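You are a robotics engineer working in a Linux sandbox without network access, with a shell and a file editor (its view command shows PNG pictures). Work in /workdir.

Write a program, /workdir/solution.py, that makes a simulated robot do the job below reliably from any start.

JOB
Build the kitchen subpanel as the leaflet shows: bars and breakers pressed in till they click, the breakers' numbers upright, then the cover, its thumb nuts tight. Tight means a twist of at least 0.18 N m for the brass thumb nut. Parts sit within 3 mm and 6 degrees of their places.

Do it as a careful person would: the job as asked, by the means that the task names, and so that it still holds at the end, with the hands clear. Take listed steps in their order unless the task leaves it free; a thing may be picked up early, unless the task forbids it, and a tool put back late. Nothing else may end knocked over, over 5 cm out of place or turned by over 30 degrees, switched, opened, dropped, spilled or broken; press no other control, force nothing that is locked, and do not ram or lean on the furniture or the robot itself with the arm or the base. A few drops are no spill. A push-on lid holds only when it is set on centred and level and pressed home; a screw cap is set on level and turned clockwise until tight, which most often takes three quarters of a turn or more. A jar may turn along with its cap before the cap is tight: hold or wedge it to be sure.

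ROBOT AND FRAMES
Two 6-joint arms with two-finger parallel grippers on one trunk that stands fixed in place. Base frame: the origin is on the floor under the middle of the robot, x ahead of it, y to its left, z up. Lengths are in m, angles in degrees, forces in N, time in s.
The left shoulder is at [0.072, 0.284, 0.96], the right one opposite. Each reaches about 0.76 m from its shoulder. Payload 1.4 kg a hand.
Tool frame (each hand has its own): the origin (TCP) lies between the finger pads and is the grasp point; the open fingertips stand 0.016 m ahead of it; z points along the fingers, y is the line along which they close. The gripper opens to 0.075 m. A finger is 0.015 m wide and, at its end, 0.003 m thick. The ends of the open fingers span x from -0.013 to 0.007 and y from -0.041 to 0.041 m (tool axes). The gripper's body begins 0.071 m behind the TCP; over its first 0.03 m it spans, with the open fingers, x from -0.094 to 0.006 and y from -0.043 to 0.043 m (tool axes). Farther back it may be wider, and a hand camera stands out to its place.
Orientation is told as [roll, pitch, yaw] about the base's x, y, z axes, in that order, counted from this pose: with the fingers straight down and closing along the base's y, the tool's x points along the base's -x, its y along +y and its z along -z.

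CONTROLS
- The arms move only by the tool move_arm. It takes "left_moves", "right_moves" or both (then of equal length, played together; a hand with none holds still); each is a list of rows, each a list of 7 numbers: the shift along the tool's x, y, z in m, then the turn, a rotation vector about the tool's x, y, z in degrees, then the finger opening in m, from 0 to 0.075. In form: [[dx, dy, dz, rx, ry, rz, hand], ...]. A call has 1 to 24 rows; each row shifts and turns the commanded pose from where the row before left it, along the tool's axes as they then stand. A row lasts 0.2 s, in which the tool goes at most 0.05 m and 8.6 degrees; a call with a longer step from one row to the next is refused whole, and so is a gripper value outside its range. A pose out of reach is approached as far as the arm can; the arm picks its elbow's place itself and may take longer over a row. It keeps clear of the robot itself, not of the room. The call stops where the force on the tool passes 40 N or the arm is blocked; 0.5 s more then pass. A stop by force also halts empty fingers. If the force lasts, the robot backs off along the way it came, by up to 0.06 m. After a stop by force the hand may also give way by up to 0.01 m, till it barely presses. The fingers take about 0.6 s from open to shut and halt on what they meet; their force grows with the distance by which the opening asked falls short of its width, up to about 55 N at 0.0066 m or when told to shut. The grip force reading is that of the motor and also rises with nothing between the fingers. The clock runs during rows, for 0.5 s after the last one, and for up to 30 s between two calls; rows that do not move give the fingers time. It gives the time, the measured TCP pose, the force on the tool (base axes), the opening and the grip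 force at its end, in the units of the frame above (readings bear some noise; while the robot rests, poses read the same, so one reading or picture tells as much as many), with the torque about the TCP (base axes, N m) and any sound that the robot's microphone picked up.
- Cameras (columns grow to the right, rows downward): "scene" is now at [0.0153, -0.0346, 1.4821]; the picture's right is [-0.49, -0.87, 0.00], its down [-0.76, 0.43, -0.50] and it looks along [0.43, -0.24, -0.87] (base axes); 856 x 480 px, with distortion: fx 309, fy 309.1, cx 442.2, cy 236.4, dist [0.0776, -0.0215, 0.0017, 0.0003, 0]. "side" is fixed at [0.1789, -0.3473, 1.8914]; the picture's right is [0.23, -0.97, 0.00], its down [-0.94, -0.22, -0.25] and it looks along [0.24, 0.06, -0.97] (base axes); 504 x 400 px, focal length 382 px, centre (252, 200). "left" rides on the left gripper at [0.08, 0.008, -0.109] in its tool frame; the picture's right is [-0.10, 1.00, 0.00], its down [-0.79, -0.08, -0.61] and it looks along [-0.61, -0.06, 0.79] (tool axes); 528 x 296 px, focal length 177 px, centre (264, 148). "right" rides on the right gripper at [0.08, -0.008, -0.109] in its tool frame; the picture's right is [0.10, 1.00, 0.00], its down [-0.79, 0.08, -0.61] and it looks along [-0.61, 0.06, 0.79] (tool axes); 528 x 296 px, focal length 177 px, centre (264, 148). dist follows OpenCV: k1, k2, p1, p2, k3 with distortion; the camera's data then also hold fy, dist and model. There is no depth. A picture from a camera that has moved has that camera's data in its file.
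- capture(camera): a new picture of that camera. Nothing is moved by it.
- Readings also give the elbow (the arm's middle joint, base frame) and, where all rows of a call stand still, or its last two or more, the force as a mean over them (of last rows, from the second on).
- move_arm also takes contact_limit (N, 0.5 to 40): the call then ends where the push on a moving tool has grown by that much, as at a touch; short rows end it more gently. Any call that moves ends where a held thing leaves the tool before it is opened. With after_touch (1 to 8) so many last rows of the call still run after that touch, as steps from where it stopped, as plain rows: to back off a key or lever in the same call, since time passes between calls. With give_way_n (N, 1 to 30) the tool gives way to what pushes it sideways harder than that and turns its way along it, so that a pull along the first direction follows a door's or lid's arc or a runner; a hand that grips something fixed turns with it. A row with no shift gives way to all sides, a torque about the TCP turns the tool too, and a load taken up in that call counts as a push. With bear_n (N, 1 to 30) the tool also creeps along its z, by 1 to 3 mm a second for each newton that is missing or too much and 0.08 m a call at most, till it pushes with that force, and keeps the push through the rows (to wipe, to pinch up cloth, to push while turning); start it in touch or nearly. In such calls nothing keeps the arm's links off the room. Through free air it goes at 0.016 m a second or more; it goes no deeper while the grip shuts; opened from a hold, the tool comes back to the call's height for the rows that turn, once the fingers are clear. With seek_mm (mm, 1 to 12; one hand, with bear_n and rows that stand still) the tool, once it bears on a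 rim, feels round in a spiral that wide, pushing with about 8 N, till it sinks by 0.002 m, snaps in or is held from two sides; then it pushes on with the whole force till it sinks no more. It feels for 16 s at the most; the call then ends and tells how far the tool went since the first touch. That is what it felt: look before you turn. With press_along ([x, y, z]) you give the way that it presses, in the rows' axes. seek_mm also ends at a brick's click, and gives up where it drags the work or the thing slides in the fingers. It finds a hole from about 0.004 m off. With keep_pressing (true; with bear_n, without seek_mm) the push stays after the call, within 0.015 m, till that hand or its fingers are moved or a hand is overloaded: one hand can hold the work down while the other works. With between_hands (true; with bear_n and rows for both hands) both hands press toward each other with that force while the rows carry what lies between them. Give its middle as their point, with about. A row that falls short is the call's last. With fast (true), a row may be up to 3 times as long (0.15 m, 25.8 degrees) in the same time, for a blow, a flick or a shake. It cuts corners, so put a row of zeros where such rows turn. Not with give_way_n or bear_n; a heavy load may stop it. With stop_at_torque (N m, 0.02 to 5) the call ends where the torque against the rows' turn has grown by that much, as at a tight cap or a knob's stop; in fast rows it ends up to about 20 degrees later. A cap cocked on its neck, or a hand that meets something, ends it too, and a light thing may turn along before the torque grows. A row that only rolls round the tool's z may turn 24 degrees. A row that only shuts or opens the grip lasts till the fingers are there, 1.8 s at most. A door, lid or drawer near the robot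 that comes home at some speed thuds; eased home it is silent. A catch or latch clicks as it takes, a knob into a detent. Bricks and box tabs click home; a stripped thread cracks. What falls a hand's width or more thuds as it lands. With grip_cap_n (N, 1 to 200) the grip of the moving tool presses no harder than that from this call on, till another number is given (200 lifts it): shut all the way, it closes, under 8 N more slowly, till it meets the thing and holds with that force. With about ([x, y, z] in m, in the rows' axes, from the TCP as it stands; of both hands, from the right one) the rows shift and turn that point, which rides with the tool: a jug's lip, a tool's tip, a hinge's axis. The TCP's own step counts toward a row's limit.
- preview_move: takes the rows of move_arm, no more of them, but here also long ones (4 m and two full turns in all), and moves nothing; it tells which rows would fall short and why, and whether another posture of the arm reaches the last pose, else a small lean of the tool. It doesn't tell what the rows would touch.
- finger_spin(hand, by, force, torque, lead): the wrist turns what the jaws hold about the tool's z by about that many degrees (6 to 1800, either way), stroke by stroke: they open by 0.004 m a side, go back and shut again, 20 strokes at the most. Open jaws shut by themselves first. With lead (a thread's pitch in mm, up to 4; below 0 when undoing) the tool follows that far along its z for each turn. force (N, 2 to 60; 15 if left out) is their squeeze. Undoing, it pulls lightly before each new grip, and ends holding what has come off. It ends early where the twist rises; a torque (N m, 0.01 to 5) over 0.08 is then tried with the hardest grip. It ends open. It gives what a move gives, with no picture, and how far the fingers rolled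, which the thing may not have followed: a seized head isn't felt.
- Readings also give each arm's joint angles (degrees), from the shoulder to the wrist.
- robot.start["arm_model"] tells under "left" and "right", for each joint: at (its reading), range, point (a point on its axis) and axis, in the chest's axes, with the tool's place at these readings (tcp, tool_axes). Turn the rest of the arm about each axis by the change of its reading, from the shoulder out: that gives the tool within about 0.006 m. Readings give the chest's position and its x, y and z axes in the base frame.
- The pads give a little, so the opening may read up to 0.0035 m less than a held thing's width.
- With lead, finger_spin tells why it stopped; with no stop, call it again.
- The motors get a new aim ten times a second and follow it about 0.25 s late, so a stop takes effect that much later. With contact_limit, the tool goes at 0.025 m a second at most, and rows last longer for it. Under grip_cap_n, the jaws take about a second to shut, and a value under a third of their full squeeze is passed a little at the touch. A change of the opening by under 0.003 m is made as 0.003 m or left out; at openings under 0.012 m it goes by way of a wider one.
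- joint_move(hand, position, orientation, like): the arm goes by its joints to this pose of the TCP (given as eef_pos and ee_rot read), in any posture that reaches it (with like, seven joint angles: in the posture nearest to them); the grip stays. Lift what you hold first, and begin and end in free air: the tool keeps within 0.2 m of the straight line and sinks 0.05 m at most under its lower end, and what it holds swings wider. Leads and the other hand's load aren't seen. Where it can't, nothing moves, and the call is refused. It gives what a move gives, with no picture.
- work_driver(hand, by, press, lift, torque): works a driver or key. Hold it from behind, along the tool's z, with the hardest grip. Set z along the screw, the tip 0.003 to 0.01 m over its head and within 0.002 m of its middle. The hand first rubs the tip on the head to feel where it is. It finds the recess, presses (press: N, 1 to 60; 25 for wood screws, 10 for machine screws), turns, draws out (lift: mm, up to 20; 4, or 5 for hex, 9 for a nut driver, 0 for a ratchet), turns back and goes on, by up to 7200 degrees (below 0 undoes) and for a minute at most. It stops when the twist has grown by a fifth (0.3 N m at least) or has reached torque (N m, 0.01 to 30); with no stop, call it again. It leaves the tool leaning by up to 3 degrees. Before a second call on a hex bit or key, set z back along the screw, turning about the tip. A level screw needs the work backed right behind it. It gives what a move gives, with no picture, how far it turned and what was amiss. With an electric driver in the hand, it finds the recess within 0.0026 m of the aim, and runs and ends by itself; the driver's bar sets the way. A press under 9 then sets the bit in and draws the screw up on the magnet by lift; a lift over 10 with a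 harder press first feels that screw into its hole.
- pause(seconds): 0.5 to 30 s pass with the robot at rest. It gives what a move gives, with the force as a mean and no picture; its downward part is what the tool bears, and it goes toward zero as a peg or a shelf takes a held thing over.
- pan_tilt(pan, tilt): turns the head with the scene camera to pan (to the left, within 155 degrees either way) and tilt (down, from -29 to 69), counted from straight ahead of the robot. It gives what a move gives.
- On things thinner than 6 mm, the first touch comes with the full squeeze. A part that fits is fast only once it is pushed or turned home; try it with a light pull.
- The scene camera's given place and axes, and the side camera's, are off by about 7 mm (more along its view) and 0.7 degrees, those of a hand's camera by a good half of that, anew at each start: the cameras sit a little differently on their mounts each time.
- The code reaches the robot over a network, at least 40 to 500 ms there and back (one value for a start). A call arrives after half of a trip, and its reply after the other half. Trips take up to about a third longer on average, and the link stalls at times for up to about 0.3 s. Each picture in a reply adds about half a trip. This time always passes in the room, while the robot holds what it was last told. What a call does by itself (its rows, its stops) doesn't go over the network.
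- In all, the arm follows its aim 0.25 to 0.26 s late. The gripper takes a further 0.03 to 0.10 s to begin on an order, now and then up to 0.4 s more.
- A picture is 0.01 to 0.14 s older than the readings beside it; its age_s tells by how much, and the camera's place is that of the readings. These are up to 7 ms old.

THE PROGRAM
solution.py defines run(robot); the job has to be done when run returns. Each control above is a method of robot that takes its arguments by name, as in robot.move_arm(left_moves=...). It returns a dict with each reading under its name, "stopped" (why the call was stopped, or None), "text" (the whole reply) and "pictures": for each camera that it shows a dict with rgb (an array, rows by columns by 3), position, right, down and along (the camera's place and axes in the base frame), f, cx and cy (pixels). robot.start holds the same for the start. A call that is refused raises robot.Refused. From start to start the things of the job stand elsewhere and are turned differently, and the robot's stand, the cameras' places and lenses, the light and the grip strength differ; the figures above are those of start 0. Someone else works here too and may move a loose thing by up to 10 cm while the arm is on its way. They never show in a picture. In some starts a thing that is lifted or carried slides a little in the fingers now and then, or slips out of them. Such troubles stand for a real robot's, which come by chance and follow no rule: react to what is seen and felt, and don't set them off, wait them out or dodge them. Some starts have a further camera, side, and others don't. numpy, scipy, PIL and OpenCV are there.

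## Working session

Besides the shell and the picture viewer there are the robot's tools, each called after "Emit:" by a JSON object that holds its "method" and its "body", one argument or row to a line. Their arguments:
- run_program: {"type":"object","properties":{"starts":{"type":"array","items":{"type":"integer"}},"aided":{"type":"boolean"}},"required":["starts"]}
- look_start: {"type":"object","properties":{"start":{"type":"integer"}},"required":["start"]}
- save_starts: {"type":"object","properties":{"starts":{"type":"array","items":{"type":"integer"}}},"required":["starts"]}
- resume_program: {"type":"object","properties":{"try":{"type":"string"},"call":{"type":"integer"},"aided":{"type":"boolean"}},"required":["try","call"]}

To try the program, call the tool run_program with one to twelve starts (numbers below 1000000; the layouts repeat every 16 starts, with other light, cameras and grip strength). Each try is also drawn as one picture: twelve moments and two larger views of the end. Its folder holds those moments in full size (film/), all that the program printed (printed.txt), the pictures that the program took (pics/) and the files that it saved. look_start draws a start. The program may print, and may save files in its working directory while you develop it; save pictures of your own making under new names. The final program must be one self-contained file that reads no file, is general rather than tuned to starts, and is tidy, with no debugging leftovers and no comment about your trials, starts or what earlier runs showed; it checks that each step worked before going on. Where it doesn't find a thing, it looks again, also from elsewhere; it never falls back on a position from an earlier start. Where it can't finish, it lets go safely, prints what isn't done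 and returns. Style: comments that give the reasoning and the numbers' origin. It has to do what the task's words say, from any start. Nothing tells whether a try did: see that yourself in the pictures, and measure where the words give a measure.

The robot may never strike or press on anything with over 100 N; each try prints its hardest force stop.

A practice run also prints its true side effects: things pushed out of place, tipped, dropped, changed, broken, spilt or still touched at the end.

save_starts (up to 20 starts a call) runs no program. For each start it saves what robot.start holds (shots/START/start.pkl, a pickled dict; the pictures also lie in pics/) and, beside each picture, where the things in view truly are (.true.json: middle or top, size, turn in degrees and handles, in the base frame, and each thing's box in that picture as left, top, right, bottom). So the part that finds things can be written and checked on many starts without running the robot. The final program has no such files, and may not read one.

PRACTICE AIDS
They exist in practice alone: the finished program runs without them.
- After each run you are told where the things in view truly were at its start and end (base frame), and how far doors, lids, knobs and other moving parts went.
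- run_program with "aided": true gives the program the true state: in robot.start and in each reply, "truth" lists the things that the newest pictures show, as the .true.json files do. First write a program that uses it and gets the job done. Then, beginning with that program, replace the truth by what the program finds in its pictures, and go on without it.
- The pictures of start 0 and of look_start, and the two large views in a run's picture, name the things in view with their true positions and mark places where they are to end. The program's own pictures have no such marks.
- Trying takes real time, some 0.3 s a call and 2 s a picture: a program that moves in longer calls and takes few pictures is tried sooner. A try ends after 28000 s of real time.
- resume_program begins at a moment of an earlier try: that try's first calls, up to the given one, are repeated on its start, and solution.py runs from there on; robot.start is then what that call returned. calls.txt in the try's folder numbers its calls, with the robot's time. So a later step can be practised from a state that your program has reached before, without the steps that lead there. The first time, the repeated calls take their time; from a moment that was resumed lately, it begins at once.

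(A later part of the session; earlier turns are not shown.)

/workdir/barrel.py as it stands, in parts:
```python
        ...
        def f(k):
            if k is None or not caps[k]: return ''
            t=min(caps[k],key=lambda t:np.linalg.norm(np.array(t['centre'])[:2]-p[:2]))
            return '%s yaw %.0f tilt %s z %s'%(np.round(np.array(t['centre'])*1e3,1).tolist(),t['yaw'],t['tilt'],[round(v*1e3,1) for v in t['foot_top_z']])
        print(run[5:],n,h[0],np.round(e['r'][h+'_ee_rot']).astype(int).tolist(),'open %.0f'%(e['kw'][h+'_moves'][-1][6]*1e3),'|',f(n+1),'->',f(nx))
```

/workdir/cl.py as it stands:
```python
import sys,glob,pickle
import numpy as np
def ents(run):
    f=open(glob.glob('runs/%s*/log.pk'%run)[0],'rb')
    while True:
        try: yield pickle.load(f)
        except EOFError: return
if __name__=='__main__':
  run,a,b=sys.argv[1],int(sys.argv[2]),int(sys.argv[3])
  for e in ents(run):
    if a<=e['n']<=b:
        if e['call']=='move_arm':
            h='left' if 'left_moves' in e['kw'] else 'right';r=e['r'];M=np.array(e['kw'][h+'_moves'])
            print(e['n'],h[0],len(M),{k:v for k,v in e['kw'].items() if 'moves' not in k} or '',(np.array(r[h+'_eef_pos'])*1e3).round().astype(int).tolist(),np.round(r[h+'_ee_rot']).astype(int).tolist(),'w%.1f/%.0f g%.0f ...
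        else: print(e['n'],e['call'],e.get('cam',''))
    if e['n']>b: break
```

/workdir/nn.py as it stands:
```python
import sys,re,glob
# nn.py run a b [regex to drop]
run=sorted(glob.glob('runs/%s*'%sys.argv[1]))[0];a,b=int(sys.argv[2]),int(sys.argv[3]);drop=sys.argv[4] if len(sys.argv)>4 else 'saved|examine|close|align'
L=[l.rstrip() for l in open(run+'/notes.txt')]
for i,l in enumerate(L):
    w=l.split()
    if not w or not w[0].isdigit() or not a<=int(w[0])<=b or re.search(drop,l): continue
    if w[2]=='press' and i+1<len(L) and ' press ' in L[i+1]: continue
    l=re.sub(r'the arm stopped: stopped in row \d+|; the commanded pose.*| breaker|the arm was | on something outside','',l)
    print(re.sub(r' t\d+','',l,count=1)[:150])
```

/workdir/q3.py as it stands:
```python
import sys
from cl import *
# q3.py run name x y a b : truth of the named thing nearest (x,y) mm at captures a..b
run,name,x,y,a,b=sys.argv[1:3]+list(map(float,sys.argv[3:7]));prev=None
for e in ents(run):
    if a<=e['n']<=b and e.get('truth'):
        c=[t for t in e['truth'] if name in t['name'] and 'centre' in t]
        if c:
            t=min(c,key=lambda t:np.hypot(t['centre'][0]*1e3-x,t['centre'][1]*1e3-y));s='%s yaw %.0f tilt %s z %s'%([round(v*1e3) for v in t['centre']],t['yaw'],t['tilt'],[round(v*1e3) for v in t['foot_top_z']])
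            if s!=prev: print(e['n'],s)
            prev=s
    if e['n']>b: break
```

```bash
cd /workdir; python nn.py 045_start124 1440 1470 | cut -c1-200 | head -30; python cl.py 045_start124 1444 1468 | cut -c1-200; python nn.py 045_start119 50 110 | cut -c1-200; python cl.py 045_start119 70 90 | cut -c1-200
```

```text
1446 gripped [1.4 1.8 -0.3 -0.4 0.2 -0.5] w 24.4 of 26.0, open 46 [0 0 20]
1447 carry to 7 1.8
1448 SETBACK thumb nut stopped in row 10 (left hand): the held thing left the tool
1456 find thumb nut True 4 [-172 114 0 0 0 151]
1456 next thumb nut 3.5 0.0
1456 plan thumb nut U[369 120]-ly35/35-U
1464 gripped [1.1 -2.6 -1.1 0.3 0.0 0.4] w 25.2 of 26.0, open 46 [0 0 20]
1465 carry to 19 1.9
1466 SETBACK thumb nut the fingers lost their hold
1466 SETBACK thumb nut row 1 steps farther than a row can; nothing moved
1466 SETBACK thumb nut row 1 steps farther than a row can; nothing moved
1466 SETBACK thumb nut row 1 steps farther than a row can; nothing moved
1466 SETBACK thumb nut row 1 steps farther than a row can; nothing moved
1466 SETBACK thumb nut row 1 steps farther than a row can; nothing moved
1466 SETBACK thumb nut row 1 steps farther than a row can; nothing moved
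1466 SETBACK thumb nut row 1 steps farther than a row can; nothing moved
1466 SETBACK thumb nut row 1 steps farther than a row can; nothing moved
1466 SETBACK thumb nut row 1 steps farther than a row can; nothing moved
1466 SETBACK thumb nut row 1 steps farther than a row can; nothing moved
1466 SETBACK thumb nut row 1 steps farther than a row can; nothing moved
1466 SETBACK thumb nut row 1 steps farther than a row can; nothing moved
1466 SETBACK thumb nut row 1 steps farther than a row can; nothing moved
1466 SETBACK thumb nut row 1 steps farther than a row can; nothing moved
1466 SETBACK thumb nut row 1 steps farther than a row can; nothing moved
1466 SETBACK thumb nut row 1 steps farther than a row can; nothing moved
1466 SETBACK thumb nut row 1 steps farther than a row can; nothing moved
1466 SETBACK thumb nut row 1 steps farther than a row can; nothing moved
1466 SETBACK thumb nut row 1 steps farther than a row can; nothing moved
1466 SETBACK thumb nut row 1 steps farther than a row can; nothing moved
1466 SETBACK thumb nut row 1 steps farther than a row can; nothing moved
1444 l 4  [355, 57, 766] [1, 33, -142] w45.8/46 g0 F [-2, 1, 3]  
1445 l 3  [357, 58, 746] [2, 33, -141] w45.8/46 g0 F [-2, 4, 3]  
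1446 l 1  [357, 59, 746] [2, 33, -141] w24.4/0 g55 F [-1, 2, 2]  
1447 l 2  [356, 62, 772] [2, 33, -141] w24.4/0 g55 F [2, -2, -3]  
1448 l 24  [382, 166, 783] [16, 13, -73] w0.0/0 g42 F [1, 0, 0]  row 10 (left hand): the held thing left the tool; the comma
1449 l 1  [382, 166, 784] [16, 13, -73] w0.0/0 g42 F [1, 0, 0]  
1450 l 4  [382, 167, 824] [16, 13, -73] w0.0/0 g42 F [1, -1, -3]  
1451 l 9  [410, 159, 879] [0, 9, -12] w0.0/0 g42 F [-2, 0, 0]  
1452 capture left
1453 l 4  [378, 229, 899] [-20, -1, -3] w0.0/0 g42 F [5, -1, 0]  
1454 capture left
1455 l 7  [371, 124, 901] [9, -6, 28] w0.0/0 g42 F [-4, 2, -1]  
1456 capture left
1457 l 1  [371, 123, 902] [9, -6, 29] w46.4/46 g0 F [-1, 0, -1]  
1458 l 10  [384, 140, 804] [-2, 36, 76] w46.4/46 g0 F [1, -1, 3]  
1459 capture left
1460 l 1  [384, 140, 804] [-2, 36, 76] w46.4/46 g0 F [0, 0, 2]  
1461 l 4  [374, 121, 772] [-1, 37, 78] w46.4/46 g0 F [3, 0, -1]  
1462 l 2  [374, 119, 772] [-2, 37, 77] w46.4/46 g0 F [0, 0, 2]  
1463 l 3  [376, 119, 754] [-2, 37, 77] w46.4/46 g0 F [-1, 1, 3]  
1464 l 1  [377, 118, 754] [-2, 37, 77] w25.2/0 g55 F [-1, 0, 1]  
1465 l 2  [376, 118, 782] [-2, 37, 77] w25.2/0 g55 F [3, 0, -3]  
1466 l 12  [635, 135, 851] [-4, 38, 102] w14.8/0 g55 F [-12, 0, 0]  
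53 raking neutral bar [0 4 56 107 127 146 163 178 194] [-0.20 -0.98] []
53 plan red U[484 -343]-ry40/50-E-rz60/64-E
64 gripped [-1.7 0.5 -0.1 0.6 0.6 0.2] w 23.9 of 24.6, open 45 [0 0 16]
65 carry to 0 0.0
67 watch [-5.0 -1.6 36.2 -0.1 -0.3 0.2] held 0.78 [1.9 0.0 1.0 -0.0 0.8 0.0]  603 0.53 T[-2.1 0.7 0.9]
71 down [0.0 1.7 -0.4 0.2 0.1 -0.1] [0.0 1.5 -0.6 0.3 0.2 -0.3] [0.7 2.4 0.0 0.3 0.0 -0.1]
73 raking neutral bar [0 4 56 107 127 146 163 178 194] [-0.20 -0.98] []
73 plan red E[361 -467]-rz60/64-E
80 gripped [0.0 -0.4 1.0 0.1 0.1 0.0] w 44.9 of 45.0, open 65 [0 0 24]
81 rake over 14.4 [149 -179] [-126 -204]
82 SETBACK ground bar stopped in row 4 (right hand): the held thing left the tool
90 find red False 0
107 find red False 2 [-129 -401 -8 82 63 5]
70 r 3  [340, -469, 783] [3, -49, 28] w23.9/0 g51 F [-1, -1, 2]  
71 r 1  [341, -469, 783] [3, -49, 28] w23.9/0 g51 F [-2, 2, 0]  
72 r 1  [341, -469, 783] [3, -49, 29] w38.9/39 g0 F [0, 0, -1]  
73 r 5  [326, -482, 833] [2, -50, 29] w38.9/39 g0 F [1, 2, -2]  
74 r 1  [327, -482, 834] [2, -50, 29] w64.9/65 g0 F [0, -1, -1]  
75 r 21  [362, -422, 841] [-3, -58, -55] w64.9/65 g0 F [1, 2, 4]  
76 capture right
77 r 1  [362, -422, 841] [-3, -58, -55] w64.9/65 g0 F [0, 1, 3]  
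78 r 3  [369, -445, 822] [-2, -58, -54] w64.9/65 g0 F [1, 0, 2]  
79 r 3  [370, -447, 799] [-3, -58, -54] w64.9/65 g0 F [-1, 1, 3]  
80 r 1  [370, -447, 799] [-2, -58, -55] w44.9/0 g50 F [0, 0, 1]  
81 r 2  [366, -446, 826] [-4, -57, -53] w44.9/0 g51 F [0, 0, -4]  
82 r 24  [317, -363, 886] [-4, -57, -53] w0.0/0 g39 F [-1, -1, 0] thud, thud row 4 (right hand): the held thing left the tool; the comma
83 r 1  [317, -363, 886] [-4, -57, -53] w0.0/0 g39 F [0, 0, 1]  
84 r 4  [316, -363, 925] [-4, -57, -53] w0.0/0 g40 F [-1, -1, -3]  
85 r 12  [344, -374, 888] [2, 12, -17] w0.0/0 g39 F [-4, 1, -2]  
86 capture right
87 r 6  [310, -287, 894] [-24, 10, 14] w0.0/0 g40 F [4, 2, 0]  
88 capture right
89 r 13  [299, -457, 888] [27, 24, -48] w0.0/0 g40 F [-2, 4, 0]  
90 capture right
```

```bash
cd /workdir; cat slips.py; python slips.py 04 2>&1 | cut -c1-200 | tail -80
```

```text
import sys,glob,re
from cl import *
for run in sorted(glob.glob('runs/%s*'%sys.argv[1])):
    r=run[5:];notes=open(run+'/notes.txt').read().split('\n');prev=[];want=None;last={}
    for e in ents(r):
        if e['call']=='move_arm':
            h='left' if 'left_moves' in e['kw'] else 'right';R=e['r']
            if R['stopped'] and 'left the tool' in R['stopped']:
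                pl=[l for l in notes if ' plan ' in l and int(l.split()[0])<=e['n']][-1].split()
                gr=[l for l in notes if ' gripped ' in l and int(l.split()[0])<=e['n']][-1].split()
                want=(pl[3],np.array(R[h+'_eef_pos']),dict(last))
                print(r[4:],e['n'],pl[3],''.join(pl[5:])[-22:],'since grip %d calls %.0f s'%(e['n']-int(gr[0]),R['t']-float(gr[1][1:])),R['stopped'][11:18],'from',(np.array(prev[h+'_eef_pos'])*1e3).round().astype(int).tolist(),'at',(want[1]*1e3).round().astype(int).tolist(),end=' ')
                k=0
            prev=R
        elif e['call']=='capture' and e.get('truth'):
            if want:
                for t in e['truth']:
                    if want[0] in t['name'] and 'centre' in t and (t['name'] not in want[2] or np.linalg.norm(np.array(t['centre'])-want[2][t['name']])>.01):
                        print('->',(np.array(t['centre'])*1e3).round().astype(int).tolist(),end='');k=9
                k+=1
                if k>3: print();want=None
            for t in e['truth']:
                if 'centre' in t: last[t['name']]=np.array(t['centre'])
start33 103 ground E[415-545]-rx60/36-U since grip 2 calls 4 s row 4 ( from [409, -521, 803] at [413, -467, 861] -> [382, -500, 780]
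start34 581 blue U[367-514]-ry20/20-U since grip 2 calls 3 s row 4 ( from [355, -517, 826] at [381, -467, 854] -> [326, -506, 764]-> [574, -239, 742]
start34 825 white U[372-227]-ry20/20-U since grip 1 calls 1 s row 2 ( from [371, -219, 799] at [371, -219, 829] -> [357, -223, 764]
start36 426 red U[408-57]-ly30/30-U since grip 2 calls 4 s row 7 ( from [401, -45, 823] at [411, 14, 886] -> [367, -461, 742]-> [565, -455, 742]-> [356, -19, 752]
start36 568 red U[437-468]-ry20/20-U since grip 2 calls 3 s row 5 ( from [432, -466, 827] at [536, -337, 888] -> [550, 64, 779]-> [509, -449, 742]
start36 764 blue U[359143]-ly30/30-U since grip 2 calls 4 s row 4 ( from [357, 154, 823] at [362, 111, 898] -> [498, -344, 742]-> [584, -254, 742]-> [378, 156, 764]
start36 1633 thumb 2]-ly40/40-U-ry35/35-U since grip 216 calls 322 s row 5 ( from [630, 90, 834] at [682, -90, 914] -> [669, 115, 738]-> [324, -1, 738]
start37 1365 thumb U[322-100]-ly0/0-U since grip 69 calls 106 s row 2 ( from [468, 128, 830] at [468, 128, 842] -> [632, 132, 801]-> [551, -214, 738]
start37 1442 thumb U[322-100]-ly0/0-U since grip 146 calls 222 s row 1 ( from [469, 129, 834] at [469, 129, 831] -> [632, 132, 801]-> [551, -214, 738]
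start38 60 green U[545-212]-ry10/10-U since grip 2 calls 3 s row 1 ( from [531, -229, 812] at [533, -229, 828] -> [531, -237, 764]
start38 622 blue U[368-89]-ly20/20-U since grip 2 calls 3 s row 7 ( from [357, -109, 828] at [493, -3, 917] -> [276, -406, 12]-> [460, -225, 742]
start38 872 blue U[371-89]-ly20/20-U since grip 2 calls 3 s row 3 ( from [349, -109, 828] at [372, -100, 908] -> [276, -406, 12]-> [351, -93, 764]
start43 613 green U[35387]-ly30/30-U since grip 2 calls 4 s row 7 ( from [354, 84, 817] at [507, 30, 902] -> [-524, 252, 38]
start44 204 neutral -E-rx50/40-U-rx10/10-U since grip 2 calls 3 s row 4 ( from [365, 165, 779] at [363, 154, 820] -> [393, 157, 737]
start44 900 white -S-rx50/40-U-ry30/30-U since grip 2 calls 4 s row 7 ( from [484, -247, 774] at [455, -292, 786] -> [455, -247, 742]
start45 547 red 6]-rx50/40-U-ly20/20-U since grip 2 calls 3 s row 6 ( from [442, -170, 776] at [418, -151, 831] -> [550, 214, 779]-> [550, 87, 779]-> [419, -178, 751]
start45 682 blue U[3898]-ly20/20-U since grip 1 calls 1 s row 2 ( from [386, 8, 799] at [385, 7, 827] start45 683 blue U[3898]-ly20/20-U since grip 2 calls 2 s row 1 ( from [385, 7, 827] at [385, 7, 8
start45 812 blue 1]-rx50/40-U-ly30/30-U since grip 2 calls 5 s row 8 ( from [641, -204, 775] at [536, -102, 836] -> [550, 189, 779]-> [399, 50, 742]-> [574, -124, 742]
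start45 961 blue U[538-170]-ry30/30-U since grip 2 calls 4 s row 7 ( from [529, -157, 825] at [558, -4, 864] -> [550, 189, 779]-> [617, 18, 774]
start73 112 ground E[377-112]-lx40/42-E since grip 2 calls 9 s row 4 ( from [386, -97, 822] at [381, -46, 889] -> [308, -135, 742]
start78 127 thumb U[38081]-ly40/40-U since grip 1 calls 2 s row 2 ( from [392, 88, 751] at [393, 88, 778] -> [434, 142, 738]-> [384, 85, 738]
start116 266 white E[363-595]-rz40/48-E since grip 16 calls 28 s row 20  from [674, -264, 851] at [355, -626, 852] -> [523, -509, 742]
start116 1384 thumb U[346-0]-ry35/35-U since grip 63 calls 131 s row 21  from [630, -195, 817] at [616, -155, 819] -> [632, 82, 802]-> [632, -182, 806]
start116 1429 thumb U[346-0]-ry35/35-U since grip 108 calls 261 s row 4 ( from [628, -198, 816] at [625, -204, 816] -> [632, 82, 802]-> [632, -182, 804]
start119 82 red E[361-467]-rz60/64-E since grip 2 calls 3 s row 4 ( from [366, -446, 826] at [317, -363, 886] -> [-487, -1058, 12]-> [440, -330, 742]
start119 451 neutral U[371223]-lx0/0-U since grip 2 calls 4 s row 11  from [370, 236, 784] at [504, 308, 803] -> [476, 296, 738]
start120 113 green S[759-300]-rz50/50-S since grip 2 calls 4 s row 6 ( from [702, -310, 785] at [629, -465, 874] -> [687, -390, 770]
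start124 967 blue 259]-ry0/0-U-ly20/20-U since grip 2 calls 2 s row 1 ( from [388, -262, 819] at [390, -260, 827] -> [402, -259, 764]-> [486, -414, 742]
start124 1048 blue U[389-257]-ry30/30-U since grip 1 calls 2 s row 2 ( from [406, -261, 789] at [408, -261, 820] -> [396, -261, 764]-> [550, 89, 779]
start124 1448 thumb U[35170]-ly35/35-U since grip 2 calls 5 s row 10  from [356, 62, 772] at [382, 166, 783] -> [373, 119, 743]-> [335, -168, 738]
start125 72 ground 0]-lx40/50-E-rz60/64-E since grip 1 calls 2 s row 2 ( from [331, 79, 762] at [332, 80, 790] -> [352, 78, 737]
```

```bash
cd /workdir; python ev.py 045_start120 186 700 | cut -c1-1800 | head -40; python nn.py 045_start120 186 300 'watch|saved|down|next' | cut -c1-210 | head -60
```

```text
045_start120 P8 204:NOTFAST P10 221:NOTFASTx2 232:NOMOVEx4 309:FAILED 309:NESrz30/60Erx50/40Ulx20/20U d 328:NEErx50/40Ulx20/20U d 346:NEUlx20/20U 411:!bar doesn't find its pocket d 422:NEUlx20/20U P13* 467:NESrz40/50Erx50/40Urx10/11U d 488:NEErx50/40Urx10/11U d 508:NEUrx10/11U P15* 551:GRSrz61/0Ery50/40U d 570:GREry50/40U dx4 648:!breaker doesn't find its pla d 662:GREry50/40U dx2 

188 fingertip cost 8.7 [-2 0 24] 20
191 seated [4.6 -1.0 4.8 -7.3 -1.1 1.1] [1.41 0.94 0.74] [0.43 0.23 0.23] True right lean 42 T[-2.4 2.5 1.3]
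197 landed [9.4 4.1 -1.2 1.0 -4.5 1.4]
202 press 7.8 [-11 -6 -27] [-4.6 -1.9] [8 9 7 7 10] None
204 NOT FAST ground bar
204 fingertip cost 8.8 [-2 0 24] 20
207 seated [1.1 -2.7 3.2 -6.4 -2.6 3.6] [1.46 1.45 1.27] [0.48 0.40 0.35] True right lean 44 T[-7.5 0.3 2.9]
216 landed [5.4 2.6 -1.7 1.2 -2.0 -0.9]
219 press 10.2 [-3 -2 -25] [-15.1 -6.8] [10 12 9 10 13] None
221 NOT FAST ground bar
221 fingertip cost 8.8 [-2 0 24] 20
224 seated [-4.0 7.0 -1.6 -0.3 -1.3 -0.2] [-1.11 -0.93 -0.98] [0.15 0.13 0.13] False right lean 44 T[-28.7 -21.0 -8.4]
224 seated [-5.8 4.4 -0.8 -1.6 0.9 -1.9] [-1.15 -0.91 -0.90] [0.20 0.15 0.15] False right lean 44 T[-27.4 -18.7 -9.2]
224 NOT FAST ground bar
232 find ground bar True 5 [41 -15 14 -7 -15 -1]
232 NO MOVE ground bar 1
252 find ground bar True 3 [26 -14 20 73 2 162]
252 NO MOVE ground bar 1
271 find ground bar True 4 [22 -13 23 -1 62 -3]
271 NO MOVE ground bar 1
290 find ground bar True 4 [22 -13 23 1 63 1]
290 NO MOVE ground bar 1
```

```bash
cd /workdir; cat > seatst.py <<'EOF'
import sys,glob,re
from cl import *
for run in sorted(glob.glob('runs/04[2-9]_*')):
    try: L=open(run+'/notes.txt').read().splitlines()
    except: continue
    S={}
    for i,l in enumerate(L):
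        if ' seated ' in l and l.count('[')>=3 and len(l.split('[')[2].split())==3 and 'cost' in L[i-1]+L[i-2] and '24]' in L[i-1]+L[i-2]:
            out=next((m for m in L[i+1:i+9] if 'snap' in m or 'NOT FAST' in m),'')
            S.setdefault(int(l.split()[0]),[]).append((l,'snap' if 'snap' in out else 'no'))
    for e in ents(run[5:]):
        if e['n']>max(S,default=0): break
        if e['n'] in S and e.get('truth'):
            p=np.array(e['last'][e['cam']+'_eef_pos'])
            t=min([t for t in e['truth'] if 'bar' in t['name'] and 'centre' in t],key=lambda t:np.linalg.norm(np.array(t['centre'])[:2]-p[:2]),default=None)
            l,o=S[e['n']][-1]
            if t: print(run[5:8],run[14:],e['n'],t['name'][:3],re.sub(r' (left|right) lean.*','',l.split('seated ')[1]),o,'| yaw %.0f tilt %d z %s'%(t['yaw'],t['tilt'],round(t['foot_top_z'][0]*1e3)))
EOF
python seatst.py | cut -c1-170
```

```text
042 53 66 lon [1.9 0.4 1.3 -0.2 -3.4 -0.4] [1.56 1.29 1.31] [0.76 0.63 0.59] True snap | yaw 90 tilt 0 z 755
042 53 125 sho [0.9 0.5 0.8 0.3 -2.2 0.1] [0.78 0.60 0.64] [0.83 0.62 0.68] True snap | yaw -90 tilt 0 z 755
042 53 197 sho [1.0 -0.3 0.6 -0.5 -0.7 -0.0] [0.92 0.71 0.74] [0.86 0.72 0.67] True snap | yaw -90 tilt 0 z 755
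042 57 693 sho [1.5 -0.5 1.3 -0.2 -3.4 0.1] [0.73 0.53 0.62] [0.68 0.52 0.56] True snap | yaw 90 tilt 0 z 755
042 59 849 lon [1.4 -0.0 1.2 -0.2 -1.6 -0.4] [1.45 1.14 1.21] [0.74 0.59 0.59] True no | yaw -90 tilt 0 z 755
042 59 865 lon [0.5 0.1 1.2 -0.2 -1.6 -0.4] [1.41 1.12 1.19] [0.73 0.59 0.61] True no | yaw -90 tilt 0 z 755
042 59 882 lon [1.0 -0.0 1.3 -0.3 -1.9 -0.4] [1.49 1.16 1.28] [0.74 0.59 0.56] True snap | yaw -90 tilt 0 z 755
042 59 964 sho [1.3 0.8 0.5 0.4 -1.6 -0.3] [0.90 0.72 0.73] [0.86 0.65 0.70] True snap | yaw 89 tilt 0 z 755
042 59 1064 sho [1.5 -0.6 0.9 -0.9 -3.3 -0.3] [0.83 0.66 0.67] [0.74 0.59 0.58] True snap | yaw -90 tilt 0 z 755
042 62 86 lon [-1.9 0.4 0.4 -0.2 1.4 -0.6] [1.15 1.01 0.98] [0.38 0.34 0.37] True no | yaw -90 tilt 21 z 754
042 62 101 lon [1.9 -0.4 1.3 0.1 -2.6 -0.2] [1.53 1.28 1.29] [0.72 0.58 0.55] True snap | yaw -90 tilt 0 z 755
042 62 155 sho [1.2 0.4 1.1 0.4 -2.6 0.5] [0.85 0.65 0.73] [0.84 0.61 0.69] True snap | yaw -90 tilt 0 z 755
042 62 287 sho [0.8 -0.1 1.1 0.2 -1.9 0.0] [1.02 0.76 0.87] [0.81 0.64 0.60] True snap | yaw -90 tilt 0 z 755
044 105 171 lon [1.1 -0.3 1.4 0.2 -3.6 -0.0] [1.49 1.34 1.10] [0.67 0.56 0.57] True snap | yaw -90 tilt 0 z 755
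044 105 261 sho [0.3 -0.0 0.5 0.1 -1.6 -0.3] [0.81 0.58 0.71] [0.71 0.54 0.57] True no | yaw -91 tilt 0 z 754
044 105 340 sho [1.1 0.4 1.2 0.1 -2.3 -0.1] [0.98 0.76 0.91] [0.75 0.57 0.60] True snap | yaw 90 tilt 0 z 755
044 67 558 lon [1.6 -0.4 0.9 0.1 -1.8 0.6] [1.59 1.34 1.27] [0.80 0.67 0.66] True snap | yaw 90 tilt 0 z 755
044 67 636 sho [1.0 -0.5 0.8 -0.5 -1.0 -0.7] [0.84 0.63 0.71] [0.89 0.71 0.66] True snap | yaw 90 tilt 0 z 755
044 72 202 lon [2.2 -0.3 1.0 0.3 -2.6 0.5] [1.58 1.35 1.28] [0.76 0.61 0.63] True snap | yaw -90 tilt 0 z 755
044 72 290 sho [0.9 0.3 1.6 0.1 -2.9 -0.1] [1.14 0.85 1.03] [0.81 0.62 0.58] True snap | yaw -90 tilt 0 z 755
044 72 632 sho [1.0 -0.6 0.6 -0.6 -1.0 -0.0] [0.87 0.66 0.71] [0.83 0.69 0.66] True snap | yaw 90 tilt 0 z 755
044 73 212 lon [1.4 0.2 1.2 0.6 -3.2 0.3] [1.46 1.30 1.15] [0.75 0.62 0.65] True snap | yaw 90 tilt 0 z 755
044 73 302 sho [0.7 0.0 1.2 -0.2 -1.3 -0.1] [0.71 0.48 0.62] [0.75 0.57 0.61] True snap | yaw -90 tilt 0 z 755
044 73 389 sho [0.7 0.3 1.1 0.3 -1.9 0.4] [0.95 0.72 0.86] [0.81 0.56 0.65] True snap | yaw 90 tilt 0 z 755
044 83 129 lon [2.2 0.0 1.1 0.0 -3.4 0.3] [1.56 1.31 1.24] [0.76 0.60 0.64] True snap | yaw 90 tilt 0 z 755
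044 83 202 sho [1.7 -0.9 0.7 -1.3 -3.0 -0.7] [0.76 0.55 0.64] [0.83 0.68 0.63] True snap | yaw 90 tilt 0 z 755
044 89 172 lon [0.8 -0.3 1.5 -0.2 -3.3 0.0] [1.45 1.30 1.07] [0.70 0.58 0.58] True snap | yaw 90 tilt 0 z 755
044 89 289 sho [0.5 -0.1 1.5 -0.4 -1.3 0.1] [0.78 0.57 0.65] [0.69 0.53 0.55] True snap | yaw -90 tilt 0 z 755
044 89 427 sho [1.9 0.5 1.1 0.3 -4.1 -0.1] [0.76 0.56 0.69] [0.71 0.56 0.58] True snap | yaw 89 tilt 0 z 755
045 112 182 lon [1.8 -0.1 1.0 0.2 -2.9 0.7] [1.57 1.28 1.20] [0.81 0.70 0.71] True snap | yaw -90 tilt 0 z 755
045 112 235 sho [1.4 0.0 0.8 -0.9 -2.0 -0.0] [0.70 0.50 0.53] [0.83 0.68 0.69] True snap | yaw 90 tilt 0 z 755
045 114 69 lon [1.6 0.0 1.0 0.2 -3.1 0.3] [1.52 1.29 1.21] [0.74 0.58 0.62] True no | yaw -90 tilt 0 z 755
045 114 86 lon [1.5 -0.1 1.4 -0.0 -2.3 0.1] [1.48 1.24 1.16] [0.73 0.57 0.60] True no | yaw -90 tilt 0 z 755
045 114 104 lon [1.5 0.7 1.0 0.5 -3.0 0.9] [1.48 1.25 1.14] [0.67 0.55 0.55] True snap | yaw -90 tilt 0 z 755
045 114 153 sho [1.6 0.3 1.1 -0.4 -2.7 0.2] [0.78 0.59 0.65] [0.84 0.63 0.70] True snap | yaw -90 tilt 0 z 755
045 114 215 sho [1.1 -0.3 0.9 -0.7 -1.3 -0.1] [0.89 0.68 0.73] [0.80 0.65 0.62] True snap | yaw 90 tilt 0 z 755
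045 115 232 lon [2.1 -0.2 1.0 -0.2 -5.1 -0.1] [1.52 1.29 1.22] [0.65 0.51 0.54] True snap | yaw 90 tilt 0 z 755
045 115 315 sho [2.0 -0.8 1.1 -1.6 -3.9 -0.8] [0.76 0.56 0.63] [0.74 0.58 0.55] True snap | yaw 90 tilt 0 z 755
045 115 497 sho [0.9 -0.0 1.6 -0.4 -3.1 -0.3] [0.84 0.68 0.71] [0.75 0.62 0.58] True snap | yaw -90 tilt 0 z 755
045 116 85 lon [1.8 0.2 0.6 0.4 -2.1 0.9] [1.57 1.32 1.29] [0.80 0.65 0.68] True snap | yaw -90 tilt 0 z 755
045 116 122 sho [0.6 0.2 1.0 -0.1 -0.4 0.1] [0.89 0.67 0.70] [0.91 0.71 0.70] True snap | yaw -90 tilt 0 z 755
045 116 203 sho [1.7 -0.4 0.3 -0.6 -2.2 -0.1] [0.81 0.62 0.67] [0.91 0.74 0.72] True snap | yaw 90 tilt 0 z 755
045 119 260 lon [-4.5 0.2 -2.9 -0.5 -0.4 -0.7] [0.61 0.43 0.35] [0.32 0.22 0.25] True no | yaw 90 tilt 67 z 754
045 119 271 lon [-4.3 0.9 1.3 0.9 -9.1 0.8] [0.30 0.24 0.29] [0.41 0.36 0.38] True no | yaw 90 tilt 51 z 753
045 119 290 lon [-4.4 0.2 -2.8 0.8 -6.6 0.8] [0.76 0.58 0.55] [0.42 0.30 0.34] True no | yaw 90 tilt 80 z 757
045 119 303 lon [-2.1 -0.8 1.7 -0.1 -9.6 -0.4] [0.14 0.12 0.12] [0.36 0.29 0.32] False no | yaw 90 tilt 46 z 753
045 119 534 sho [0.9 0.5 0.9 0.3 -1.7 0.3] [0.83 0.65 0.70] [0.87 0.71 0.71] True snap | yaw 90 tilt 0 z 755
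045 119 693 sho [1.0 0.1 0.9 0.5 -1.9 0.1] [0.65 0.49 0.50] [0.84 0.65 0.66] True snap | yaw -90 tilt 0 z 755
045 120 191 lon [4.6 -1.0 4.8 -7.3 -1.1 1.1] [1.41 0.94 0.74] [0.43 0.23 0.23] True no | yaw -73 tilt 0 z 760
045 120 207 lon [1.1 -2.7 3.2 -6.4 -2.6 3.6] [1.46 1.45 1.27] [0.48 0.40 0.35] True no | yaw -72 tilt 0 z 760
045 120 224 lon [-5.8 4.4 -0.8 -1.6 0.9 -1.9] [-1.15 -0.91 -0.90] [0.20 0.15 0.15] False no | yaw -90 tilt 53 z 743
045 120 459 sho [1.1 -0.3 1.7 0.0 -3.4 -0.4] [1.18 0.91 1.08] [0.72 0.57 0.53] True snap | yaw -91 tilt 0 z 755
045 120 541 sho [1.0 -0.7 0.8 -0.1 -0.9 -0.4] [0.88 0.67 0.73] [0.91 0.75 0.69] True snap | yaw 90 tilt 0 z 755
045 121 193 lon [1.0 0.2 1.2 0.3 -3.1 0.3] [1.48 1.33 1.13] [0.75 0.64 0.64] True snap | yaw -90 tilt 0 z 755
045 121 300 sho [0.9 0.1 1.2 -0.7 -1.9 -0.3] [0.64 0.46 0.52] [0.76 0.57 0.56] True snap | yaw -90 tilt 0 z 755
045 122 154 lon [1.3 0.1 1.0 0.1 -2.5 0.5] [1.55 1.30 1.24] [0.75 0.59 0.62] True snap | yaw -90 tilt 0 z 755
045 122 198 sho [1.3 -0.8 0.7 -0.6 -1.8 -0.6] [0.90 0.68 0.75] [0.88 0.70 0.67] True snap | yaw -90 tilt 0 z 755
045 122 256 sho [0.6 0.1 1.0 -0.1 -0.5 -0.2] [0.79 0.61 0.66] [0.88 0.73 0.68] True snap | yaw -90 tilt 0 z 755
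045 123 450 lon [0.8 0.7 1.2 -0.2 -2.0 -0.3] [1.45 1.12 1.22] [0.76 0.61 0.63] True snap | yaw -90 tilt 0 z 755
045 123 532 sho [1.7 0.3 0.6 0.2 -2.5 0.0] [0.72 0.55 0.59] [0.88 0.69 0.67] True snap | yaw 90 tilt 0 z 755
045 123 621 sho [0.7 0.1 1.1 0.1 -1.8 -0.5] [0.84 0.65 0.68] [0.84 0.68 0.65] True snap | yaw -91 tilt 0 z 755
045 124 96 lon [-3.8 0.1 -3.9 0.4 0.5 0.4] [0.63 0.33 0.31] [0.34 0.23 0.23] True no | yaw 90 tilt 67 z 754
045 124 111 lon [-3.4 0.7 2.1 -0.3 -8.8 -0.2] [0.30 0.24 0.20] [0.33 0.27 0.26] False no | yaw 90 tilt 45 z 753
045 124 206 lon [-5.0 1.0 -3.3 0.2 1.6 0.2] [0.57 0.32 0.32] [0.34 0.20 0.21] True no | yaw 90 tilt 66 z 754
045 124 217 lon [-6.0 -0.9 4.0 -2.1 -5.9 -2.2] [0.18 0.24 0.23] [0.32 0.27 0.30] False no | yaw 90 tilt 46 z 753
045 124 373 lon [1.8 0.1 1.3 -0.4 -3.7 -0.1] [1.46 1.17 1.20] [0.76 0.62 0.59] True snap | yaw 90 tilt 0 z 755
045 124 443 sho [1.1 0.7 0.8 0.4 -2.0 -0.4] [0.82 0.65 0.67] [0.80 0.62 0.62] True snap | yaw -91 tilt 0 z 755
045 124 617 sho [1.7 -0.3 0.8 -0.8 -3.6 -1.0] [0.78 0.78 0.65] [0.67 0.64 0.48] True snap | yaw 89 tilt 0 z 755
045 125 199 lon [1.0 -0.1 1.0 -0.2 -1.1 -0.3] [1.54 1.28 1.28] [0.80 0.67 0.67] True snap | yaw 90 tilt 0 z 755
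045 125 277 sho [1.0 0.5 0.7 -0.2 -0.9 0.6] [0.91 0.73 0.76] [0.90 0.65 0.74] True snap | yaw 91 tilt 0 z 755
045 125 365 sho [1.2 0.1 0.7 0.2 -1.3 0.1] [0.88 0.70 0.71] [0.88 0.69 0.73] True snap | yaw -90 tilt 0 z 755
```

```bash
cd /workdir; python nn.py 045_start124 111 345 'watch|saved|down|next' | cut -c1-250 | head -90;  python q3.py 045_start124 long 615 0 90 345
```

```text
111 seated [-0.6 -0.5 -0.9 0.4 -6.3 0.4] [0.30 0.25 0.21] [0.29 0.28 0.26] False left lean 36 T[-4.1 0.6 2.0]
111 seated [-3.4 0.7 2.1 -0.3 -8.8 -0.2] [0.30 0.24 0.20] [0.33 0.27 0.26] False left lean 36 T[-0.7 -0.8 -1.0]
111 NOT FAST ground bar
118 find ground bar True 3 [70 14 51 129 -37 -54]
118 plan ground bar E[601 13]-rz46/0-E-lx60/36-U
123 examine ground bar [-0.15] [0.30] [1032] 0 False [-0 -2 -5 0 4 0] lead 0.25
123 examine ground bar [-0.15] [0.30] [1032] 0 False [-0 -2 -5 0 4 0] lead 0.25
131 find ground bar True 2 [77 -1 38 -47 -125 40]
131 plan ground bar E[608 -1]-rz48/0-E-lx60/36-U
134 examine ground bar [0.52] [0.16] [876] 0 False [-0 0 -1 7 0 -1] lead 0.25
134 examine ground bar [0.52] [0.16] [876] 0 False [-0 0 -1 7 0 -1] lead 0.25
142 find ground bar False 2 [55 -5 74 84 -35 -9]
160 find ground bar True 1 [84 14 -6 -27 -71 12]
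160 NO MOVE ground bar 1
177 find ground bar True 3 [71 3 35 4 -52 -1]
177 plan ground bar S[602 5]-lx53/25-U
181 examine ground bar [1.63] [0.79] [1178] 0 True [-4 -2 2 -1 3 3] lead 0.25
185 gripped [-0.6 -1.6 -0.0 0.2 -0.2 -0.2] w 13.2 of 14.0, open 22 [-14 6 12]
186 carry to 8 3.1
200 worked [0.6 -5.3 -0.0 -2.6]
203 fingertip cost 7.1 [-2 0 24] -20
206 seated [-5.0 1.0 -3.3 0.2 1.6 0.2] [0.57 0.32 0.32] [0.34 0.20 0.21] True left lean 36 T[1.6 -0.9 2.3]
211 landed [5.3 -3.3 -2.8 -0.6 -0.5 0.9]
212 press 7.7 [1 2 -18] [8.4 13.6] [8 11 6 7 13] None
214 NOT FAST ground bar
214 fingertip cost 7.2 [-2 0 24] -20
217 seated [-1.4 -0.5 0.3 -1.0 -7.3 -0.9] [0.28 0.19 0.17] [0.29 0.26 0.26] False left lean 36 T[-3.1 -0.8 0.8]
217 seated [-6.0 -0.9 4.0 -2.1 -5.9 -2.2] [0.18 0.24 0.23] [0.32 0.27 0.30] False left lean 36 T[1.2 -0.6 -2.9]
217 NOT FAST ground bar
224 find ground bar True 1 [52 5 24 -43 21 -162]
224 NO MOVE ground bar 1
241 find ground bar True 4 [66 -8 17 -14 -29 2]
241 plan ground bar U[600 -3]-rx29/22-U
244 examine ground bar [1.50] [0.75] [1936] 0 True [3 2 2 4 0 -5] lead 0.25
244 replan [3.0 2.2 2.3 4.1 0.4 -5.5] 0.3203434742326323
244 plan ground bar U[602 -1]-rx29/22-U
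247 examine ground bar [1.56] [0.87] [2051] 0 True [-1 -3 4 -5 2 -0] lead 0.25
247 replan [-1.1 -2.6 3.7 -5.2 2.5 -0.1] 0.1820933651074053
247 plan ground bar U[601 2]-rx32/22-U
250 examine ground bar [1.43] [0.90] [1997] 0 True [-0 -1 3 -3 1 -0] lead 0.25
250 replan [-0.4 -1.4 2.7 -2.8 0.6 -0.1] 0.13958255599440966
250 plan ground bar U[599 3]-lx43/36-U
254 examine ground bar [1.63] [0.95] [1252] 0 True [0 -1 -0 -1 -1 0] lead 0.25
254 replan [0.3 -0.5 -0.5 -0.5 -0.5 0.2] 0.11404392074758424
254 plan ground bar U[599 3]-lx43/36-U
257 examine ground bar [1.57] [0.96] [1283] 0 True [-0 0 0 0 1 0] lead 0.25
257 replan [-0.4 0.1 0.1 0.5 1.0 0.0] 0.12816431212348556
257 plan ground bar U[599 3]-lx42/36-U
260 examine ground bar [1.49] [0.96] [1377] 0 True [0 -0 -0 -0 -0 -0] lead 0.25
260 replan [0.0 -0.1 -0.3 -0.4 -0.1 -0.1] 0.12454355115516545
260 plan ground bar U[599 3]-lx41/36-U
263 examine ground bar [1.57] [0.94] [1243] 0 True [-0 0 1 -0 1 0] lead 0.25
263 replan [-0.3 0.1 0.6 -0.2 0.7 0.1] 0.13848451323934893
263 plan ground bar U[599 3]-lx35/25-U
266 examine ground bar [1.56] [0.95] [1521] 0 True [0 0 -1 1 0 0] lead 0.25
266 replan [0.2 0.4 -0.7 0.5 0.1 0.0] 0.12308049325398565
266 plan ground bar U[599 3]-rx31/22-U
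270 examine ground bar [1.41] [0.92] [1733] 0 True [1 -0 1 0 -2 -0] lead 0.25
270 replan [1.2 -0.4 0.9 0.0 -2.0 -0.4] 0.13478704871229277
270 plan ground bar U[599 2]-lx43/36-U
274 examine ground bar [1.55] [0.97] [1309] 0 True [-0 1 -0 1 0 0] lead 0.25
274 replan [-0.4 0.7 -0.4 1.0 0.0 0.3] 0.12010253352241275
274 plan ground bar U[599 3]-lx37/25-U
277 examine ground bar [1.62] [0.96] [1618] 0 True [-0 -0 -0 -1 0 0] lead 0.25
277 replan [-0.1 -0.4 -0.2 -0.9 0.3 0.0] 0.11456330367532229
277 plan ground bar U[599 3]-lx42/36-U
280 examine ground bar [1.63] [0.94] [1051] 0 True [1 -0 0 -0 -2 0] lead 0.25
280 replan [0.5 -0.4 0.2 -0.4 -1.6 0.0] 0.1342533436539804
280 plan ground bar U[599 3]-lx41/36-U
283 examine ground bar [1.55] [0.95] [1331] 0 True [0 0 -0 -0 -0 0] lead 0.25
283 replan [0.2 0.0 -0.3 -0.2 -0.3 0.0] 0.13296731548313562
283 plan ground bar U[599 3]-lx41/36-U
286 examine ground bar [1.43] [0.93] [1353] 0 True [-0 0 -0 0 1 -0] lead 0.25
286 replan [-0.1 0.1 -0.2 0.2 0.8 -0.1] 0.13722414197234387
286 plan ground bar U[599 3]-lx30/19-U
289 examine ground bar [1.42] [0.73] [2145] 0 True [2 -0 -1 -1 -5 -0] lead 0.25
289 replan [2.2 -0.4 -0.6 -0.6 -5.5 -0.1] 0.13539262790402182
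289 NO MOVE ground bar 1
306 find ground bar True 4 [77 -1 36 144 -4 -106]
306 NO MOVE ground bar 1
323 find ground bar True 2 [71 3 35 5 -52 -1]
323 plan ground bar S[602 5]-lx53/25-U
327 examine ground bar [1.66] [0.90] [1064] 0 True [-3 -1 2 2 2 3] lead 0.25
332 gripped [-2.2 0.7 0.5 -0.2 -0.8 0.4] w 13.2 of 14.0, open 22 [-15 5 12]
333 carry to 8 3.1
91 [614, -1, 771] yaw 92 tilt 15 z [756, 786]
96 [615, -1, 765] yaw 90 tilt 67 z [754, 776]
111 [612, 0, 767] yaw 90 tilt 45 z [753, 780]
188 [625, -4, 788] yaw 89 tilt 18 z [770, 805]
193 [616, -1, 778] yaw 90 tilt 16 z [764, 791]
201 [615, -2, 771] yaw 90 tilt 13 z [756, 786]
206 [615, 0, 765] yaw 90 tilt 66 z [754, 776]
217 [612, -1, 767] yaw 90 tilt 46 z [753, 780]
335 [624, -1, 792] yaw 89 tilt 18 z [773, 811]
340 [616, -1, 781] yaw 91 tilt 16 z [766, 796]
```

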